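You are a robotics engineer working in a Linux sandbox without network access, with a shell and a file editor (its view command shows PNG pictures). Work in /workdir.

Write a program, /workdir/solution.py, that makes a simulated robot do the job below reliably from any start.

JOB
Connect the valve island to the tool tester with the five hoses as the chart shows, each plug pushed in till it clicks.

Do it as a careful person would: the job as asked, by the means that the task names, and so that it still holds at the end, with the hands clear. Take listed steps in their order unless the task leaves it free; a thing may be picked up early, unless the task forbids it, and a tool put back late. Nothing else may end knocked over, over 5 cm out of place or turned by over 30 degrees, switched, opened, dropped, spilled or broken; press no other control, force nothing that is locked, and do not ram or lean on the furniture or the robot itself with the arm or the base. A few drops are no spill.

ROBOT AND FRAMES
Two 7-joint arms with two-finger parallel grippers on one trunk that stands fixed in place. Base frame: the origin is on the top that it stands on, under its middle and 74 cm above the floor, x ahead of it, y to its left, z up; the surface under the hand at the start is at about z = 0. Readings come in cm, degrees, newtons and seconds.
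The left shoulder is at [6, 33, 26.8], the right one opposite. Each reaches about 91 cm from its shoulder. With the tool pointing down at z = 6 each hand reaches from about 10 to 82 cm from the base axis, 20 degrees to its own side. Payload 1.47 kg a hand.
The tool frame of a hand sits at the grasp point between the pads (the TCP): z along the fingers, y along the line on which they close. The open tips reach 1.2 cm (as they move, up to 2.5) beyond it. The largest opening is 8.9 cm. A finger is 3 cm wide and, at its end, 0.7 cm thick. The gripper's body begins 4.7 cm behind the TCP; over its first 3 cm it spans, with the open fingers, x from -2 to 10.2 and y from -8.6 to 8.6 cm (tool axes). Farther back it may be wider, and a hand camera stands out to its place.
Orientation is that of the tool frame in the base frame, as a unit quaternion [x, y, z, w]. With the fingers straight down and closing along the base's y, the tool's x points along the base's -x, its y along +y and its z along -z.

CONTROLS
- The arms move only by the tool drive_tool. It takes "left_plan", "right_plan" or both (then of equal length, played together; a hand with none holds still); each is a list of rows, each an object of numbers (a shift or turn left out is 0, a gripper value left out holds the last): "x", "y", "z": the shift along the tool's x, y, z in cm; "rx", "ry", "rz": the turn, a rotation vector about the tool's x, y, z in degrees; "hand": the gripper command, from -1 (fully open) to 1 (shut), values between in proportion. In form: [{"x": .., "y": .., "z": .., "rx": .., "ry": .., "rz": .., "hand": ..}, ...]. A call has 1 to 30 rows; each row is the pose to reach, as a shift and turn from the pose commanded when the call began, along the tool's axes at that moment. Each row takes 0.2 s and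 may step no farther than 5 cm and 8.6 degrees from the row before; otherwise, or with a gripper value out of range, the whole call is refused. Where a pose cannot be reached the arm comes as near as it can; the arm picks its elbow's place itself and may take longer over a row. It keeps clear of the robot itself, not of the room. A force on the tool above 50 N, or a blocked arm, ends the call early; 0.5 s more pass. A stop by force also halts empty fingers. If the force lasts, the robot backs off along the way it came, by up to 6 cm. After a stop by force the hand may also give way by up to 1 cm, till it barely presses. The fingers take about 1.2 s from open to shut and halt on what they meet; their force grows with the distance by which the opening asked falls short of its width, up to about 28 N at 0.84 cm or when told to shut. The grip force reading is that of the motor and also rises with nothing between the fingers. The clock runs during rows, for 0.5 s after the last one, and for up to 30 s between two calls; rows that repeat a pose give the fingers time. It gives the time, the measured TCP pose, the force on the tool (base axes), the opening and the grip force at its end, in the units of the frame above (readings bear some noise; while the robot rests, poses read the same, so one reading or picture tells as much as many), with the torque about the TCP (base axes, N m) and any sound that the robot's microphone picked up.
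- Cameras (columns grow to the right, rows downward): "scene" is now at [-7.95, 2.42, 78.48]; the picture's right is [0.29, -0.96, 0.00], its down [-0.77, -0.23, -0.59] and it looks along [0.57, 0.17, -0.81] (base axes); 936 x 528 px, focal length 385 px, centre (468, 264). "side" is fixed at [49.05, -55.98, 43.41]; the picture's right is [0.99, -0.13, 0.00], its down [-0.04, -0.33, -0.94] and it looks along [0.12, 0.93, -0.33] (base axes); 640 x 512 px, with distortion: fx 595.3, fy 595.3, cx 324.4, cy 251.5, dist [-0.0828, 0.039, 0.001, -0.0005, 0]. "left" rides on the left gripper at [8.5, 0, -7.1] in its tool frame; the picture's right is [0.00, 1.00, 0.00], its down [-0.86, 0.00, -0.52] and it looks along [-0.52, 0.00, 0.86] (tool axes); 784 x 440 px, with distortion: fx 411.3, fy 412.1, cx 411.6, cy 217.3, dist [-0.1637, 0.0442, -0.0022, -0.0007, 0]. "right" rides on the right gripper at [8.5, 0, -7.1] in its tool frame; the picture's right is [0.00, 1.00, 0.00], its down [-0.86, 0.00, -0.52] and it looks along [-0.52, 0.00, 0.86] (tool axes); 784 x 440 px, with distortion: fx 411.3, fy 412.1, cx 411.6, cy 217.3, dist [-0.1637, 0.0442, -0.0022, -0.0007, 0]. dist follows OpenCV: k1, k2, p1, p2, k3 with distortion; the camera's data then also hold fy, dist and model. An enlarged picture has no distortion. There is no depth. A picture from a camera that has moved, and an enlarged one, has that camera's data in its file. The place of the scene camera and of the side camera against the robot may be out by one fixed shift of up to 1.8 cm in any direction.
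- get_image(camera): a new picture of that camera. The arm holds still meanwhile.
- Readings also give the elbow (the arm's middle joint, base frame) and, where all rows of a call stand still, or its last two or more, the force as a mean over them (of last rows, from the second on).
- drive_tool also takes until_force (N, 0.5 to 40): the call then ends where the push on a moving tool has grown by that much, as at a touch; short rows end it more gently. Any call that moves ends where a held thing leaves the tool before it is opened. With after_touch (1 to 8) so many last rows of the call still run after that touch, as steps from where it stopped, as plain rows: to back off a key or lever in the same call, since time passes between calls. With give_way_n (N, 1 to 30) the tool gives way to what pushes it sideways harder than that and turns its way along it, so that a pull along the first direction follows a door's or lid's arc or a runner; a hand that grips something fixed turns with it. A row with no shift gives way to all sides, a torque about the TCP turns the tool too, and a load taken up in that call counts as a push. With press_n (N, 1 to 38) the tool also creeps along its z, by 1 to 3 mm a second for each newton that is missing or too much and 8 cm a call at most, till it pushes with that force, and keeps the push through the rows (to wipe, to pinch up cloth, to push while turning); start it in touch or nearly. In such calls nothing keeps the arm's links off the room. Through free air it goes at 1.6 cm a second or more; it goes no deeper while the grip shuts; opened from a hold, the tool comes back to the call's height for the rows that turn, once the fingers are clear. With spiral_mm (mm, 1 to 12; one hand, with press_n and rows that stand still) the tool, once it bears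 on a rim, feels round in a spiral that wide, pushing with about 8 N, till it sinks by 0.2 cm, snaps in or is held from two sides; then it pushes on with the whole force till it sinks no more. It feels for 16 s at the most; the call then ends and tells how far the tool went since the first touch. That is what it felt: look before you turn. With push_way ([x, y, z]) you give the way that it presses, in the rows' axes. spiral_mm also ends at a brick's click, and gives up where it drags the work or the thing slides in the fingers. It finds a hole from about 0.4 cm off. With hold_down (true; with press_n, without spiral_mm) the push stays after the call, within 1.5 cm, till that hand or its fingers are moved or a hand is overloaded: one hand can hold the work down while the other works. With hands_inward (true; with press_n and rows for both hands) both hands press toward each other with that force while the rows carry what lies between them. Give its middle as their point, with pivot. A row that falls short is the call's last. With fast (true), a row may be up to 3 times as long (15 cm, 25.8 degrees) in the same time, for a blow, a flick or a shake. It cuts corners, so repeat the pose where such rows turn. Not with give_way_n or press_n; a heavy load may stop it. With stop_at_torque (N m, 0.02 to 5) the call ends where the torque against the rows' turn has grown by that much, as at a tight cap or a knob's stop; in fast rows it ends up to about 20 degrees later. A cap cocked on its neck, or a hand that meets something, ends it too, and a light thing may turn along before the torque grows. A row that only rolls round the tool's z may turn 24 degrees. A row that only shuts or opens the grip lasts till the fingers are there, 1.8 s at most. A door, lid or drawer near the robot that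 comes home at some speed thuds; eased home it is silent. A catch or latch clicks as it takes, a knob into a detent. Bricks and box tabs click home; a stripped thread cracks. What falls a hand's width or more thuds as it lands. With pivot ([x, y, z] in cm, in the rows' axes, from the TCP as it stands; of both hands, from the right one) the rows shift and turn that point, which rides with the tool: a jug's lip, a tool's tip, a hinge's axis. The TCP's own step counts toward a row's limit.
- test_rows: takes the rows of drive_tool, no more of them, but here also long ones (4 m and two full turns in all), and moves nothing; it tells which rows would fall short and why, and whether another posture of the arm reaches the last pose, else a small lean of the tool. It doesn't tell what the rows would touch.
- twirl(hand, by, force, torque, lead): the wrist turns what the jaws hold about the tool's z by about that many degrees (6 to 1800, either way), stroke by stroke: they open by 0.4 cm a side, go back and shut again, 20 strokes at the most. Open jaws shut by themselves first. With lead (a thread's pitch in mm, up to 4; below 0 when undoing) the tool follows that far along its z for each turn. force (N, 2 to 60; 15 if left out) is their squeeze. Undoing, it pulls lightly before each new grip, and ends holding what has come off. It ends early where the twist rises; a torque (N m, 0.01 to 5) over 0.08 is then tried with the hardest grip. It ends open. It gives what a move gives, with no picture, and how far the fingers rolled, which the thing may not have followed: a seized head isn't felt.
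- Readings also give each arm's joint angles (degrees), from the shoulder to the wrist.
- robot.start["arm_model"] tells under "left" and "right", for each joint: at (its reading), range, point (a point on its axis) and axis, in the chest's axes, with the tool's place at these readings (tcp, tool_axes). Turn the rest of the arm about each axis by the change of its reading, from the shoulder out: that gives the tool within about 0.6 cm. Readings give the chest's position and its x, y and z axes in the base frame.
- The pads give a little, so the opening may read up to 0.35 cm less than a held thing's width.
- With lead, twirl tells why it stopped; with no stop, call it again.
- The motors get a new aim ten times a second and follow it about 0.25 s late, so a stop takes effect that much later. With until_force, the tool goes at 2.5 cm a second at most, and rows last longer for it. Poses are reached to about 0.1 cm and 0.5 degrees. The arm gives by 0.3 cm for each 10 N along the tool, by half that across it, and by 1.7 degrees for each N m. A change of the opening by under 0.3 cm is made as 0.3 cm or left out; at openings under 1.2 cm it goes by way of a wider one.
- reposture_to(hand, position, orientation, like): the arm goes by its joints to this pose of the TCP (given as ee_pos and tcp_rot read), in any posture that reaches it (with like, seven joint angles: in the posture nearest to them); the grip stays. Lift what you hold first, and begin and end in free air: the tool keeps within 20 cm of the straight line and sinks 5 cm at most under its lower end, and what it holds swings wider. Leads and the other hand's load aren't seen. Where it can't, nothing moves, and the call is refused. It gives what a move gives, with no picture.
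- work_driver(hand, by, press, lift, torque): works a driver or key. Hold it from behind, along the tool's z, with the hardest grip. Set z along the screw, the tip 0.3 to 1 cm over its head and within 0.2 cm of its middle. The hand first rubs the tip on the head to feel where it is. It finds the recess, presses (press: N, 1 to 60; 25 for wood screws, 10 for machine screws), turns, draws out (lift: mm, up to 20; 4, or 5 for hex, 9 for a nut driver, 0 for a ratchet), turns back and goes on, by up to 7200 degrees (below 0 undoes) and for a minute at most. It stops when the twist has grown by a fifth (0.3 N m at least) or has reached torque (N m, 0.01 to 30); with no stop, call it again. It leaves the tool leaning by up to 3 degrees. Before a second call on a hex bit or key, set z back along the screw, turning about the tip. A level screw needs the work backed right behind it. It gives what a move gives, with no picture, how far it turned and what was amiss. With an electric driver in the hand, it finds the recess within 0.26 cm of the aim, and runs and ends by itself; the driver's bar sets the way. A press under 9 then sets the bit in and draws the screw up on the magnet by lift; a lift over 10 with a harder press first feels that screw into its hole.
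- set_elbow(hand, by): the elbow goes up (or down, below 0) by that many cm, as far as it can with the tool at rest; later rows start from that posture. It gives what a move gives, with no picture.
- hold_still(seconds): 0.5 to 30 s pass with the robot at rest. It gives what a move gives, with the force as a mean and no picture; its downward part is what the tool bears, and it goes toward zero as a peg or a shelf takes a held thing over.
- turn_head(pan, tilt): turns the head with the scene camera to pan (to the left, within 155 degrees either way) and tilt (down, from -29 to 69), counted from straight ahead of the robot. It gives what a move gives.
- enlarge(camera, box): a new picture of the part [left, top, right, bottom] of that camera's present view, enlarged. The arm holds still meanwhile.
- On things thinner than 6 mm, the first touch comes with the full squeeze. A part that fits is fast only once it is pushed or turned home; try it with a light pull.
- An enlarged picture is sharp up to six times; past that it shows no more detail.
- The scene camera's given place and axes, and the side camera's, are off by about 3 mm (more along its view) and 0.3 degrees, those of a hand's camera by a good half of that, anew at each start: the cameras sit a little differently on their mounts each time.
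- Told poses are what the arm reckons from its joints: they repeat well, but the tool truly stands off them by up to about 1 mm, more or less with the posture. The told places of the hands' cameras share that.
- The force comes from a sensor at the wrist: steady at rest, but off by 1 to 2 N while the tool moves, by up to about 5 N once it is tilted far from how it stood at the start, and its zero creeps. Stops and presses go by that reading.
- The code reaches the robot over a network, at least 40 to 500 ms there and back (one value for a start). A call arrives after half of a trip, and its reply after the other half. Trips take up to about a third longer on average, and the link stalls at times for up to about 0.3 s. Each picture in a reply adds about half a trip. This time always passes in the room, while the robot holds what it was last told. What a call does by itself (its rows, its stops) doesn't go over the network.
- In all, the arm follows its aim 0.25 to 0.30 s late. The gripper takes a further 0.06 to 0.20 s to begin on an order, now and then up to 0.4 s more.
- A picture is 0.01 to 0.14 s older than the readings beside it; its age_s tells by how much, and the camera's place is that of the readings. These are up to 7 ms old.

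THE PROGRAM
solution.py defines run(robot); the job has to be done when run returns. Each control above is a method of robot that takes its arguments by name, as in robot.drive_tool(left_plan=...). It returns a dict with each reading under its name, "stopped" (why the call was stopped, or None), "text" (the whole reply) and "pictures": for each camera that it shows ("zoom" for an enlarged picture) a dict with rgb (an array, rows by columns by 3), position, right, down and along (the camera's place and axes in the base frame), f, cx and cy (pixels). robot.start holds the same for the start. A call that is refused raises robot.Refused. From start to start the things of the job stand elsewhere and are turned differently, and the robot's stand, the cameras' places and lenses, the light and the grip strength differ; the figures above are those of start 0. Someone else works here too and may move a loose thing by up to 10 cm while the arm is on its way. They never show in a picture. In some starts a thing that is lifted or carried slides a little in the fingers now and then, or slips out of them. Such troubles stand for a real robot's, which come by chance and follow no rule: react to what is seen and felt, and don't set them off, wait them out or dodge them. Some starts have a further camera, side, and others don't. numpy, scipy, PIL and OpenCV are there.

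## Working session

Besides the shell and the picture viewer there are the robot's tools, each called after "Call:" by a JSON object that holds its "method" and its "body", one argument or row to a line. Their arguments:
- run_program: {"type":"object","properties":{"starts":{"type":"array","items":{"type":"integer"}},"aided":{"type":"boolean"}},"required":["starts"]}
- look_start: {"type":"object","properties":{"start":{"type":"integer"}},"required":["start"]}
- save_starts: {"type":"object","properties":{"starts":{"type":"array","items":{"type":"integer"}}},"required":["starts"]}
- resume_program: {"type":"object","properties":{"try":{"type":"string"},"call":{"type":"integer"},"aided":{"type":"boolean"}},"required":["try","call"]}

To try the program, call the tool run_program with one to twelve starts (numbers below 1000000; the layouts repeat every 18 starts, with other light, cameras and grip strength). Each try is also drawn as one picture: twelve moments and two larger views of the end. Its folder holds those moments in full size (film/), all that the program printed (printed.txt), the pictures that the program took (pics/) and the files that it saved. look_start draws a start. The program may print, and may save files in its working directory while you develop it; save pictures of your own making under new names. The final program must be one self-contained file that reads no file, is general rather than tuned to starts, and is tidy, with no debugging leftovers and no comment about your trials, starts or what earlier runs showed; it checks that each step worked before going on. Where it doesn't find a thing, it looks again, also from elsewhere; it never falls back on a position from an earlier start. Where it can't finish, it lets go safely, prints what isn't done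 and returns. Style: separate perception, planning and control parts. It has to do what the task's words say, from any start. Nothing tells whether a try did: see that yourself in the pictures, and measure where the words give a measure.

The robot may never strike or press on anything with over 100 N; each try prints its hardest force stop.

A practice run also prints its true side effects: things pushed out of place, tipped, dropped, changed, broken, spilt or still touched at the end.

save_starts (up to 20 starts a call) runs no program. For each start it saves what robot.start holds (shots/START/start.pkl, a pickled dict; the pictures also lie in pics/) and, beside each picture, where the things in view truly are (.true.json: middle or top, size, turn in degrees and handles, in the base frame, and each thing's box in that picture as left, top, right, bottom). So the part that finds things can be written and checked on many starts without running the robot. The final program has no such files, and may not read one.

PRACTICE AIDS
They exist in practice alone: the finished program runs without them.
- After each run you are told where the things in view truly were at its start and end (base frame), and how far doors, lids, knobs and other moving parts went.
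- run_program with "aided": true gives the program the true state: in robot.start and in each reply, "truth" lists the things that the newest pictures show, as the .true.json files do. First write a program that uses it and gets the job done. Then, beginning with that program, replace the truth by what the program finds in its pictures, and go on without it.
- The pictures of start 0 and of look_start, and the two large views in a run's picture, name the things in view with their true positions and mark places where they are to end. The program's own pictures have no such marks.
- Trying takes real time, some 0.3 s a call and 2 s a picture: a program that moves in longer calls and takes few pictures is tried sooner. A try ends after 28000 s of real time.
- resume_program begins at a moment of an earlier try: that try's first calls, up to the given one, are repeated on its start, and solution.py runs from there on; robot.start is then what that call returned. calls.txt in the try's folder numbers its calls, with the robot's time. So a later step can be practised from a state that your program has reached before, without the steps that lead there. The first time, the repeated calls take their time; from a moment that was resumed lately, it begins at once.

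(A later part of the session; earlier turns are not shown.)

```bash
cd /workdir && sed -n 1130,1450p solution.py
```

```text
        self.model = ArmModel(robot.start["arm_model"][side], np.array(robot.start["chest position"]))
        self.head = np.array(robot.start["pictures"]["scene"]["position"], float)
        self.picture, self.picture_pose = robot.start["pictures"][side], self.pose
        self.mount_error = np.zeros(3)
        self.heard_pop = False      # the sound of a plug that leaves its port

    def note(self, reply):
        self.reply = reply
        self.heard_pop |= self.heard("pop")

    def reading(self, name):
        return np.array(self.reply[f"{self.side}_{name}"], float)

    @property
    def pose(self):
        axes = Rotation.from_quat(self.reading("tcp_rot")).as_matrix()
        return Pose(self.reading("ee_pos") @ self.frame, self.frame.T @ axes)

    @property
    def force(self):
        steady = f"{self.side}_mean force" in self.reply
        return self.reading("mean force" if steady else "wrist_force") @ self.frame

    @property
    def width(self):
        return float(self.reading("width"))

    @property
    def holds_something(self):
        return 0.2 < self.width < 1.62

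    def heard(self, *sounds):
        """Whether one of these sounds came during the last move."""
        return any(line.startswith("heard") and sound in line
                   for line in self.reply["text"].splitlines() for sound in sounds)

    def in_base(self, pose):
        return Pose(self.frame @ pose.position, self.frame @ pose.axes)

    def posture(self, pose):
        return plan_posture(self.model, self.in_base(pose), self.head)

    def drive(self, steps, opening=None, **options):
        """One call of rows, each a shift and a turn in the bench frame; tells why it stopped."""
        axes = self.pose.axes
        rows = [dict(zip(("x", "y", "z", "rx", "ry", "rz"), map(float, np.r_[shift @ axes, turn @ axes])))
                for shift, turn in steps]
        if opening is not None:
            rows[0]["hand"] = float(np.clip(1 - 2 * opening / FULL_OPENING, -1, 1))
        self.note(self.robot.drive_tool(**{f"{self.side}_plan": rows}, **options))
        return self.reply["stopped"]

    def nudge(self, shift, step=1.0, **options):
        """Shift the tool from its commanded pose, which also holds under a load."""
        count = max(1, int(np.ceil(np.linalg.norm(shift) / step)))
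        return self.drive([(np.asarray(shift, float) * (i + 1) / count, np.zeros(3)) for i in range(count)], **options)

    def grip(self, opening):
        self.nudge(np.zeros(3), opening=opening)

    def follow(self, *poses, step=3.0, opening=None):
        """Take the unloaded tool through some poses in straight lines."""
        path = waypoints(self.pose, poses, step, 7.5)
        for first in range(0, len(path), 30):
            start = self.pose
            stopped = self.drive([(pose.position - start.position,
                                   Rotation.from_matrix(pose.axes @ start.axes.T).as_rotvec(degrees=True))
                                  for pose in path[first:first + 30]], opening)
            if stopped:
                raise Setback(f"a move was stopped: {stopped}")
        if np.linalg.norm(self.pose.position - path[-1].position) > 1.0:
            raise Setback("a move fell short")

    def reposture(self, pose, joints):
        """Go by the joints to a pose of the base frame."""
        self.note(self.robot.reposture_to(hand=self.side, position=pose.position.tolist(), like=joints.tolist(),
                                          orientation=Rotation.from_matrix(pose.axes).as_quat().tolist()))

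    def travel(self, pose):
        """Go through free air to a pose, with the elbow away from the chart if the joints can take it there."""
        joints = self.posture(pose)
        if joints is None:
            raise Setback("a pose is out of reach")
        sweep = np.linspace(self.reading("joint angles"), joints, 9)
        heights = [self.model.chain(angles)[2].position[2] for angles in sweep]
        if min(heights) < min(heights[0], heights[-1], 10.0) - 2.0:
            return self.follow(pose)
        try:
            self.reposture(self.in_base(pose), joints)
        except self.robot.Refused:
            self.follow(pose)
        if self.reply["stopped"]:
            raise Setback(f"a move was stopped: {self.reply['stopped']}")

    def glide(self, *poses):
        """Go low over the table in short planned moves; near the robot the arm's own choice of posture jams it."""
        for pose in waypoints(self.pose, poses, 7.0, 25.0):
            self.travel(pose)

    def rise(self, height, opening=None):
        """Lift the tool to that height, if it is lower: straight up, or away from the robot if that is in the way."""
        pose = self.pose
        if pose.position[2] < height - 0.5 or opening is not None:
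            goal = pose.shifted(UP * max(height - pose.position[2], 0))
            try:
                self.follow(goal, opening=opening)
            except Setback:
                self.follow(goal.shifted([2.0, max(CRAMPED_Y - pose.position[1], 0), 0.0]))

    def look(self, past_fingers=False):
        """A picture from the hand camera; its free view ends where the fingers begin, unless told."""
        self.picture = self.robot.get_image(camera=self.side)["pictures"][self.side]
        self.picture_pose = self.pose
        camera = Camera(self.picture, self.frame, self.pose.axes @ self.mount_error)
        if not past_fingers:
            finger_end = FINGER_END - 1.3 * (self.width / FULL_OPENING) ** 3
            camera.free_rows = camera.project(self.pose.apply([FINGER_HALF_WIDTH + 0.2, 0, finger_end + 0.1]))[1]
        return camera

    def zoom(self, points):
        """An enlarged picture of some points."""
        in_tool = (np.asarray(points) - self.pose.position) @ self.pose.axes
        camera = Camera(self.picture, self.frame)
        pixels, size = camera.project(self.picture_pose.apply(in_tool)), np.array(camera.rgb.shape[1::-1])
        half = np.clip((np.ptp(pixels, axis=0) / size).max(), 1 / 6, 0.95) * size / 2
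        middle = np.clip((pixels.min(axis=0) + pixels.max(axis=0)) / 2, half, size - half)
        box = [int(value) for value in np.r_[middle - half, middle + half]]
        picture = self.robot.enlarge(camera=self.side, box=box)["pictures"]["zoom"]
        return Camera(picture, self.frame, self.pose.axes @ self.mount_error)


# ----------------------------------------------------------------------------------------------
# Control: taking, laying down and pushing in
# ----------------------------------------------------------------------------------------------

ARM_GIVE = 0.03             # cm for each newton along the fingers
PUSH_LIMIT = 33.0
HOVER = 10.0
HELD_WIDTHS = {BODY_WIDTH: (1.2, 1.62), NIPPLE_WIDTH: (0.45, 0.9), HOSE_WIDTH: (0.35, 0.635)}


def touch_down(arm, pose):
    """Bring the fingers down on the table at a pose, and ease off; tells the TCP's height at the touch."""
    arm.follow(pose.backed(1.6), step=2.5)
    free = arm.force[2]
    arm.nudge(2.1 * pose.axes[:, 2], step=0.25, until_force=4.0)
    height = arm.pose.position[2]
    arm.nudge(UP * (0.12 + ARM_GIVE * max(arm.force[2] - free, 0)))
    if height > pose.position[2] + 0.25:
        raise Setback("the fingers came down on something")
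    return height


def close_on(arm, grasp):
    """Slide the fingers in and shut them; a rolled hand follows its lower finger down."""
    if grasp.lead_in:
        arm.nudge(np.r_[-grasp.lead_in * grasp.direction, 0.15], step=0.4)
    sink = abs(np.sin(np.radians(grasp.roll))) * ((grasp.opening - grasp.width) / 2 + 0.2)
    arm.nudge(-sink * UP, opening=0.0)
    check_hold(arm, grasp)


def check_hold(arm, grasp):
    least, most = HELD_WIDTHS[grasp.width]
    if not least < arm.width < most:
        raise Setback(f"the fingers read {arm.width:.2f} cm")


def lay_down(arm, height, opening):
    """Lower the tool toward that height, or till it touches, and let go; a springy hose needs a wide opening."""
    if arm.pose.position[2] > height:
        arm.nudge(UP * (height - arm.pose.position[2]), until_force=5.0)
    arm.grip(opening)
    arm.nudge(1.2 * UP)
    arm.grip(4.2)


def push_home(arm, tip, hole, entered=False):
    """Push the held plug at a hole, yielding sideways. Tells whether it clicked, and how far it sank."""
    free, clicked, touch = arm.force, False, None
    step = np.array([-0.6, 0.0, 0.0])
    for _ in range(26):
        arm.nudge(step, step=0.25)
        load = arm.force - free
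        depth = hole[0] - arm.pose.apply(tip)[0]
        if touch is None and load[0] > 2.5:
            touch = depth
        sunk = 0.0 if touch is None else depth - touch
        clicked = arm.heard("snap", "click")
        on_face = not entered and load[0] > 12.0 and sunk < 0.25 and depth < 0.8
        if clicked or on_face or load[0] > PUSH_LIMIT or depth > 2.6 or arm.reply["stopped"]:
            break
        advance = 0.15 if np.linalg.norm(load[1:]) > 4.0 else 0.3
        step = np.array([-advance, 0.015 * load[1], 0.015 * load[2] - (0.15 * advance if load[0] > 2.5 else 0)])
    unload(arm, free)
    return clicked and holds_fast(arm, free), sunk


def unload(arm, free):
    """Give way till the tool bears no more than it did in free air."""
    for _ in range(4):
        load = arm.force - free
        if np.linalg.norm(load) < 2.5:
            break
        arm.nudge(load * (0.052, 0.02, 0.02) + UP * 0.008 * load[0], step=0.5)


def holds_fast(arm, free):
    """Try a seated plug with a light pull."""
    seat = arm.pose.position[0]
    pull = np.array([0.33 + 0.065 * np.clip(arm.force[0] - free[0], -2.0, 4.0), 0.0, 0.0])
    arm.nudge(pull)
    fast = free[0] - arm.force[0] > 2.0 and arm.pose.position[0] - seat < 0.25
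    arm.nudge([-0.3, 0, 0])
    return fast


# ----------------------------------------------------------------------------------------------
# The job
# ----------------------------------------------------------------------------------------------

SEARCH_HEADING = -45.0      # the bench lies across the robot's left front
SEARCH_STATIONS = ((29, 52), (30, 68), (29, 60), (29, 42), (35, 50), (24, 52), (26, 74), (35, 66))
CHART_VIEWS = ((14, -10, 36, 70, -10), (16, -20, 38, 70, -25), (15, -2, 32, 76, -2), (12, -6, 42, 62, -8))
SURVEY_SHIFTS = ((0, 0, 0), (-2, 7, -3), (1, -9, 0), (-1, 14, 2), (2, -16, -4))
PARKED = np.array([-110.0, -15.0, 0.0, 95.0, 0.0, 100.0])    # the idle arm, drawn in and turned aside
TRAVEL_HEIGHT = 14.0
CARRY_HEIGHT = 10.0
PROBES = ((0, 0), (0, -1), (0, 1), (1, 0), (-1, 0), (0, -2), (0, 2), (1, 1), (-1, -1), (-1, 1), (1, -1))
PROBE_STEP = 0.28
FIRST_AIM = np.array([-0.2, 0.0, -0.12])    # a little low: a pushed plug rides up
HELD_TIP = np.array([-3.5, 0.0, 2.6])       # where a well-held plug's tip is in the tool frame
NIPPLE_BULGE = 0.26         # how far the nipple's outline shows beyond its tip
SEATED_GAP = 0.25
INSPECTION_VIEWS = (((10, 0, 22), 36), ((6, -5, 24), 26))
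MOST_PULLS = 4
MOST_STEPS = 90
MOST_SETBACKS_IN_A_ROW = 12


class Job:
    def __init__(self, robot):
        self.robot = robot
        frame = turn_about_z(SEARCH_HEADING)
        self.arm, self.idle_arm = Arm(robot, "left", frame), Arm(robot, "right", frame)
        self.bench = None
        self.wiring = {}
        self.connected = set()      # the ports that have their plug
        self.seated = set()         # those whose plug is known to be home
        self.lanes = {}
        self.pulls = Counter()      # how often each hose has been drawn aside
        self.aim_errors = {}        # how far each port's hole has been felt to be off its seen place
        self.setbacks = 0
        self.failed_spots = []
        self.freeing_moves = 0

    # Getting to know the bench.

    def make_room(self):
        """Swing the right arm aside and bring the left one over the bench."""
        model = self.idle_arm.model
        for shoulder in np.linspace(model.home[0], PARKED[0], 4):
            joints = np.r_[shoulder, PARKED[1:], model.home[6]]
            self.idle_arm.reposture(model.chain(joints)[2], joints)
        self.arm.rise(46.0, opening=FULL_OPENING)
        self.arm.travel(Pose(np.array([20.0, 50.0, 44.0]), tool_axes(0.0)))

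    def search_ports(self):
        """Look along the bench till both rows of ports are found; the same pictures set the camera true."""
        arm, rows, cameras = self.arm, [], []
        arm.mount_error = np.zeros(3)
        for x, y in SEARCH_STATIONS:
            for place, tilt in (((x - 7, y, 24), 42), ((x, y, 19), 62)):
                arm.travel(Pose.viewing(place, tilt))
                cameras.append(arm.look())
            row = find_port_row(cameras[-2:], np.arange(x - 30, x - 15, 0.4), np.arange(y - 20, y + 20, 0.12),
                                np.arange(0.5, 9, 0.12), rows)
            if row is not None:
                rows.append(row)
            if len(rows) == 2:
                arm.mount_error = mount_error(cameras, arm.pose)
                return sorted(rows, key=lambda row: row[0, 1])
        raise Setback("the ports weren't found")

    def measure_ports(self, row):
        """Take a close look at a row of ports: their places and their labels."""
        middle = row.mean(axis=0)
        corners = [row[0] + (0, -2.6, -2), row[-1] + (0, 2.6, -2), row[0] + (0, -2.6, 4), row[-1] + (0, 2.6, 4)]
        for heading in (0.0, -12.0, -24.0, -36.0):
            # Both views have the same axes, so an error in the camera's mount shifts all ports alike.
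            poses = [Pose.viewing(middle + turn_about_z(heading) @ offset, 59, heading)
                     for offset in ((12.5, 0, 16.0), (16.0, 0, 11.0))]
            if any(self.arm.posture(pose.shifted([1.0, 1.0, 0])) is None for pose in poses):
                continue
            cameras = []
            for pose in poses:
                self.arm.travel(pose)
                cameras.append(self.arm.zoom(corners))
            places = refine_port_row(cameras, row)
            if places is not None:
                pitch = places[1, 1] - places[0, 1]
                return [Port(place, port_label(cameras[1], place, pitch)) for place in places]
        raise Setback("a row of ports couldn't be measured")

    def read_wiring(self):
        middle = np.array([self.bench.face, (self.bench.first + self.bench.last) / 2, 0.0])
        lines = {}
        for *offset, tilt, heading in CHART_VIEWS:
            self.arm.travel(Pose.viewing(middle + offset, tilt, heading))
            seen = read_chart(self.arm.look(past_fingers=True), middle + (-20, -3, 18))
            lines.update({colour: labels for colour, labels in seen.items() if is_legible(labels, self.bench.ports)})
            wiring = match_chart(lines, self.bench.ports) if len(lines) == HOSE_COUNT else None
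            if wiring:
                return wiring
        raise Setback("the chart couldn't be read")

    def learn_bench(self):
        self.make_room()
        rows = [self.measure_ports(row) for row in self.search_ports()[::-1]][::-1]
        self.bench = Bench(rows, self.idle_arm.model.points[0] @ self.arm.frame)
        self.aim_errors = dict.fromkeys(self.bench.ports, FIRST_AIM)
```

```bash
cd /workdir && sed -n 1450,1750p solution.py
```

```text
        self.aim_errors = dict.fromkeys(self.bench.ports, FIRST_AIM)
        self.wiring = self.read_wiring()

    # Looking at the hoses.

    def survey(self):
        """Look down on the table, from another place after a setback: its map, and the loose plugs by colour."""
        arm, bench = self.arm, self.bench
        arm.rise(TRAVEL_HEIGHT, opening=2.4 if abs(arm.width - 2.4) > 0.8 else None)
        place = np.array([bench.face + 23, bench.first + (3 if self.connected else 12), 50.0])
        place += SURVEY_SHIFTS[self.setbacks % len(SURVEY_SHIFTS)]
        arm.travel(Pose.viewing(place, 21))
        camera = arm.look()
        if np.isinf(bench.front):
            bench.front, bench.end = table_edges(camera, bench)
        table = TableMap(camera, bench, (bench.face - 6, place[1] - 46), (42, 96), 10)
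        plugs = {}
        for colour, ports in self.wiring.items():
            seated = [table.seated_plug(colour, port) for port in ports if port in self.connected]
            if len(seated) < 2:
                plugs[colour] = table.plugs(colour, seated)
        return table, plugs

    def inspect(self, ports):
        """Look down on some ports of a row: how far their plugs stand off their seats, for those that show."""
        colours = {port: colour for colour, pair in self.wiring.items() for port in pair}
        middle, gaps = np.mean([port.place for port in ports], axis=0), {}
        self.arm.rise(TRAVEL_HEIGHT + 4, opening=2.4)
        for offset, tilt in INSPECTION_VIEWS:
            self.arm.travel(Pose.viewing(middle + offset, tilt))
            camera = self.arm.zoom([ports[0].place + (-1, -6, 0), ports[-1].place + (8, 6, 0)])
            for port in ports:
                gap = plug_gap(camera, port, colours[port], white_of(camera.rgb))
                if gap is not None:
                    gaps[port] = min(gap, gaps.get(port, gap))
            if all(gaps.get(port, np.inf) < SEATED_GAP for port in ports):
                break
        # What the plugs of a row have in common is the error in the row's place.
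        common = np.clip(np.median(list(gaps.values())), -0.1, 0.25) if len(gaps) > 2 else 0.05
        return {port: gap - common for port, gap in gaps.items()}

    def look_again(self, grasp):
        """From close above a grasp, that grasp as the thing now lies."""
        self.arm.travel(grasp.pose.backed(HOVER))
        table = TableMap(self.arm.look(), self.bench, grasp.spot - 9, (18, 18), 22)
        for new in grasps_near(table, grasp):
            if grasp_fits(self.bench, table, new, caution=0.0):
                return new
        raise Setback(f"the {COLOURS[grasp.plug.colour]} hose doesn't lie as it did")

    # Handling the hoses.

    def first_fitting(self, table, grasps):
        """The first grasp that has room, is within reach and hasn't failed twice."""
        for grasp in grasps:
            failures = sum(np.linalg.norm(grasp.spot - spot) < 1.2 for spot in self.failed_spots)
            poses = grasp.pose, grasp.pose.backed(HOVER), grasp.goal.pose, grasp.goal.pose.backed(HOVER)
            if (failures < 2 and grasp_fits(self.bench, table, grasp)
                    and all(self.arm.posture(pose) is not None for pose in poses)):
                return grasp
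        return None

    def take(self, grasp):
        """Take hold of a plug or a hose; tells the grasp as it was made and the table's height."""
        self.failed_spots.append(grasp.spot)
        grasp = self.look_again(grasp)
        self.arm.follow(grasp.entry.pose.backed(7.5), opening=grasp.opening)
        table_height = touch_down(self.arm, grasp.entry.pose) - grasp.pose.position[2]
        close_on(self.arm, grasp)
        return grasp, table_height

    def shift(self, grasp):
        """Take a hose or a plug and lay it down a little way off."""
        grasp, _ = self.take(grasp)
        goal = grasp.goal.pose
        self.arm.follow(grasp.pose.backed(5.5))
        move = self.arm.glide if goal.position[1] < CRAMPED_Y else self.arm.follow
        move(goal.shifted(5 * UP))
        check_hold(self.arm, grasp)
        lay_down(self.arm, goal.position[2] + 0.5, grasp.opening)

    def draw_aside(self, grasp):
        """Take a hose and draw it into its lane."""
        grasp, _ = self.take(grasp)
        self.pulls[grasp.plug.colour] += 1
        self.arm.follow(grasp.pose.backed(5.0))
        self.arm.glide(*staging_path(self.bench, grasp, self.lanes[grasp.plug.colour]))
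        check_hold(self.arm, grasp)
        lay_down(self.arm, grasp.pose.position[2] + 0.5, grasp.opening)

    def stage_one(self, table, waiting):
        """Bring one of the hoses that are in the way into its lane, or first off the boxes; tells if it could."""
        bench, lanes = self.bench, self.lanes
        order = sorted(waiting, key=lambda colour: staging_cost(colour, lanes[colour], waiting, bench))
        grasps = chain(*(staging_grasps(bench, table, waiting[colour], lanes[colour]) for colour in order),
                       *(wall_grasps(bench, waiting[colour]) for colour in order))
        grasp = self.first_fitting(table, grasps)
        if grasp is None:
            return False
        if any(grasp.shift) and grasp.plug.is_far_end:
            self.shift(grasp)
        else:
            self.draw_aside(grasp)
        return True

    # Plugging in.

    def see_slide(self, tip):
        """How far the held plug's tip shows off its reckoned place in the tool frame."""
        camera = self.arm.zoom(self.arm.pose.apply([tip + (-2.2, -1, 0), tip + (2.6, 1, 0)]))
        seen = held_tip(camera, self.arm.pose, tip[2])
        return 0.0 if seen is None else seen + NIPPLE_BULGE - tip[0]

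    def connect(self, table, grasp, port):
        """Take a plug and push it into a port till it clicks; failing that, bring it over a clear spot."""
        arm = self.arm
        grasp, table_height = self.take(grasp)
        tip = (np.r_[grasp.plug.tip, table_height + BODY_WIDTH / 2] - arm.pose.position) @ arm.pose.axes * (1, 0, 1)
        lifted = arm.pose.shifted(UP * (CARRY_HEIGHT - arm.pose.position[2]))
        goal = Pose.placing(tip, port.place + (1.0, 0, 0), inserting_axes(port))
        path = [lifted] + carry_path(self.bench, lifted, goal)
        arm.follow(lifted)
        for pose in path[1:]:
            check_hold(arm, grasp)
            arm.travel(pose)
        if not self.insert(grasp, port, tip):
            arm.follow(path[-1])
            arm.travel(path[-2])
            held = Plug(grasp.plug.colour, path[-2].position[:2], -direction_of(heading_of(path[-2].axes[:, 0])))
            shift = clear_spot_shift(self.bench, table, held, 0.0)
            if shift is not None:
                arm.follow(path[-2].shifted([*shift, 0.0]))
            raise Setback("a plug didn't go in")
        arm.grip(2.3)
        self.connected.add(port)
        self.pulls.clear()
        self.freeing_moves = 0
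        if port not in self.seated:
            self.settle([port])

    def insert(self, grasp, port, tip):
        """Feel for the hole with the held plug, and push it home. Tells whether it is in the hole."""
        arm, axes = self.arm, inserting_axes(port)
        for probe in PROBES:
            check_hold(arm, grasp)
            slide = self.see_slide(tip)
            if abs(slide) > (0.6 if self.setbacks < 2 else 1.3):
                break
            now = slid_tip(tip, slide)
            aim = port.place + self.aim_errors[port] + PROBE_STEP * np.r_[0, probe]
            standoff = 0.7 + 0.6 * abs(slide)
            arm.follow(Pose.placing(now, aim + (standoff + 0.6, 0, 0), axes), step=2.0)
            arm.follow(Pose.placing(now, aim + (standoff, 0, 0), axes))
            seated, sunk = push_home(arm, now, aim)
            if seated:
                self.seated.add(port)
                if abs(slide) < 0.3:
                    error = arm.pose.apply(now) + (NIPPLE_LENGTH, 0, 0) - port.place
                    for other in self.bench.row_of(port):
                        self.aim_errors[other] = 0.4 * self.aim_errors[other] + 0.6 * error
            if seated or sunk > 0.3:
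                return True
            arm.nudge([max(aim[0] + standoff + 0.6 - arm.pose.apply(now)[0], 0.1), 0, 0])
        return False

    def reseat(self, port, gap):
        """Take a plug that sits only part way in its port, and push it home."""
        arm, hole = self.arm, port.place + self.aim_errors[port]
        pose = Pose.placing(HELD_TIP + (-0.2, 0, 0), hole + (gap - NIPPLE_LENGTH, 0, 0), inserting_axes(port))
        arm.travel(pose.backed(HOVER))
        arm.follow(pose.backed(3.0), opening=2.4)
        if arm.nudge(3.0 * pose.axes[:, 2], step=0.4, until_force=5.0):
            raise Setback("the fingers came down on something")
        arm.grip(0.0)
        if arm.width > 1.2 and push_home(arm, HELD_TIP, hole, entered=True)[0]:
            self.seated.add(port)
        arm.grip(2.3)

    def settle(self, ports):
        """See which ports of a row have their plugs home, and push on those that are only part way in."""
        gaps = self.inspect(ports) if ports else {}
        self.connected -= set(ports) - set(gaps)
        self.seated = (self.seated - set(ports)) | {port for port, gap in gaps.items() if gap < SEATED_GAP}
        for port, gap in gaps.items():
            if port not in self.seated:
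                self.reseat(port, gap)

    # The order of work.

    def finish_hose(self, table, colour, plugs, loose):
        """Go on with a hose that has one end plugged in: plug in its other end, or first lay that in the clear."""
        anchor, port = sorted(self.wiring[colour], key=lambda port: port not in self.connected)
        if not plugs and self.setbacks == 0:
            raise Setback(f"the {COLOURS[colour]} hose's free end is out of sight")
        grasp = self.first_fitting(table, plug_grasps(plugs[0]) if plugs else [])
        if grasp is not None:
            return self.connect(table, grasp, port)
        seated = table.seated_plug(colour, anchor)
        table.trace(seated)
        ways = [tail_grasps(self.bench, table, seated, plugs, anchor),
                clearing_grasps(self.bench, plugs[0], loose) if plugs else []]
        grasp = self.first_fitting(table, chain(*(ways[::-1] if self.freeing_moves % 3 == 2 else ways)))
        if grasp is None:
            raise Setback(f"the {COLOURS[colour]} hose's free end can't be reached")
        self.freeing_moves += 1
        self.shift(grasp)

    def begin_hose(self, table, waiting):
        """Plug the next hose's far end into its farther port, or first give the fingers room at that plug."""
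        ends = [plug for plug in map(far_end, waiting.values()) if plug is not None]
        ends.sort(key=lambda plug: urgency(self.bench, plug), reverse=True)
        ways = [chain(plug_grasps(plug), freeing_grasps(self.bench, table, plug, 1.0 + self.freeing_moves % 4))
                for plug in ends]
        if ends and (self.setbacks > 3 or self.freeing_moves > 4):
            # That order keeps failing: any plug will do.
            turn = self.freeing_moves // 5 % len(ends)
            ways = [*map(plug_grasps, ends), *ways[turn:], *ways[:turn]]
        if self.setbacks <= MOST_SETBACKS_IN_A_ROW / 2:
            ways = [(grasp for grasp in way if not is_among_loops(self.bench, self.connected, grasp)) for way in ways]
        grasp = self.first_fitting(table, chain(*ways, *(parting_grasps(self.bench, plug) for plug in ends)))
        if grasp is None:
            self.pulls.clear()
            raise Setback("no loose plug can be taken")
        self.pulls[grasp.plug.colour] = MOST_PULLS      # it is not to be drawn aside again
        if not any(grasp.shift):
            return self.connect(table, grasp, self.wiring[grasp.plug.colour][0])
        self.freeing_moves += 1
        self.shift(grasp)

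    def handle_next(self):
        """Look at the table and do the next thing with a hose."""
        bench = self.bench
        table, plugs = self.survey()
        if len(plugs) == 1 or not self.lanes:
            self.lanes.update(plan_lanes(bench, plugs))
        begun = [colour for colour in plugs if self.connected & set(self.wiring[colour])]
        waiting = {colour: found for colour, found in plugs.items() if colour not in begun
                   and not (is_innermost(bench, self.lanes[colour]) and is_tucked_away(bench, found))}
        in_the_way = {colour: found for colour, found in waiting.items()
                      if self.pulls[colour] < MOST_PULLS and is_in_the_way(bench, found)}
        if self.setbacks <= MOST_SETBACKS_IN_A_ROW / 2 and self.stage_one(table, in_the_way):
            return
        if begun:
            self.finish_hose(table, begun[0], plugs[begun[0]], list(chain(*waiting.values())))
        else:
            self.begin_hose(table, waiting)

    def advance(self):
        """Do the next step of the job; tells whether all is done and checked."""
        if not self.wiring:
            self.learn_bench()
        elif len(self.connected) < len(self.bench.ports) and not self.arm.heard_pop:
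            self.handle_next()
        else:
            self.arm.heard_pop = False
            for row in self.bench.rows:
                self.settle([port for port in row if port in self.connected])
            if self.connected - self.seated:
                raise Setback("a plug won't go home")
            return len(self.seated) == len(self.bench.ports) and not self.arm.heard_pop
        return False

    def let_go(self):
        """Lay down whatever the fingers hold, and lift the hand clear."""
        with suppress(Setback, self.robot.Refused):
            if self.arm.holds_something and self.arm.pose.position[0] > self.bench.face + 5:
                lay_down(self.arm, FINGER_END + 1.5, 2.4)
            else:
                self.arm.grip(2.4)
            self.arm.rise(TRAVEL_HEIGHT + 6)

    def work(self):
        """Do the job; tells what kept it from being finished, or None."""
        trouble = "it took too many steps"
        for _ in range(MOST_STEPS):
            try:
                if self.advance():
                    trouble = None
                    break
                self.setbacks, self.failed_spots = 0, []
            except (Setback, self.robot.Refused) as setback:
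                self.let_go()
                self.setbacks += 1
                if self.setbacks == MOST_SETBACKS_IN_A_ROW:
                    trouble = str(setback)
                    break
        self.let_go()
        return trouble


def run(robot):
    job = Job(robot)
    trouble = job.work()
    if trouble is None:
        print("All five hoses are connected as the chart shows.")
    else:
        left = [COLOURS[colour] for colour, ports in job.wiring.items() if set(ports) - job.seated]
        print(f"Not done ({trouble}). Hoses not connected at both ends: {', '.join(left) or 'all'}.")
```

```bash
cd /workdir && tail -c 200 src/3_planning.py | cat -A | tail -3; head -3 src/4_control.py; tail -3 src/1_geometry.py | cat -A; head -3 src/2_perception.py | cat -A; printf '\n\n' >> src/3_planning.py; ./mk.sh; grep -n -B4 "^# Control: the arm" solution.py
```

```text
      goal = max(min(grasp.spot[0], plug.middle[0]) - 6.0, bench.face + 4.0)$
                if grasp.spot[0] - goal > 2.0:$
                    yield replace(grasp, shift=(goal - grasp.spot[0], 0.0))$
# ----------------------------------------------------------------------------------------------
# Control: the arm
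# ----------------------------------------------------------------------------------------------
        return None$
$
$
# ----------------------------------------------------------------------------------------------$
# Perception: colours$
# ----------------------------------------------------------------------------------------------$
1112-                    yield replace(grasp, shift=(goal - grasp.spot[0], 0.0))
1113-
1114-
1115-# ----------------------------------------------------------------------------------------------
1116:# Control: the arm
```

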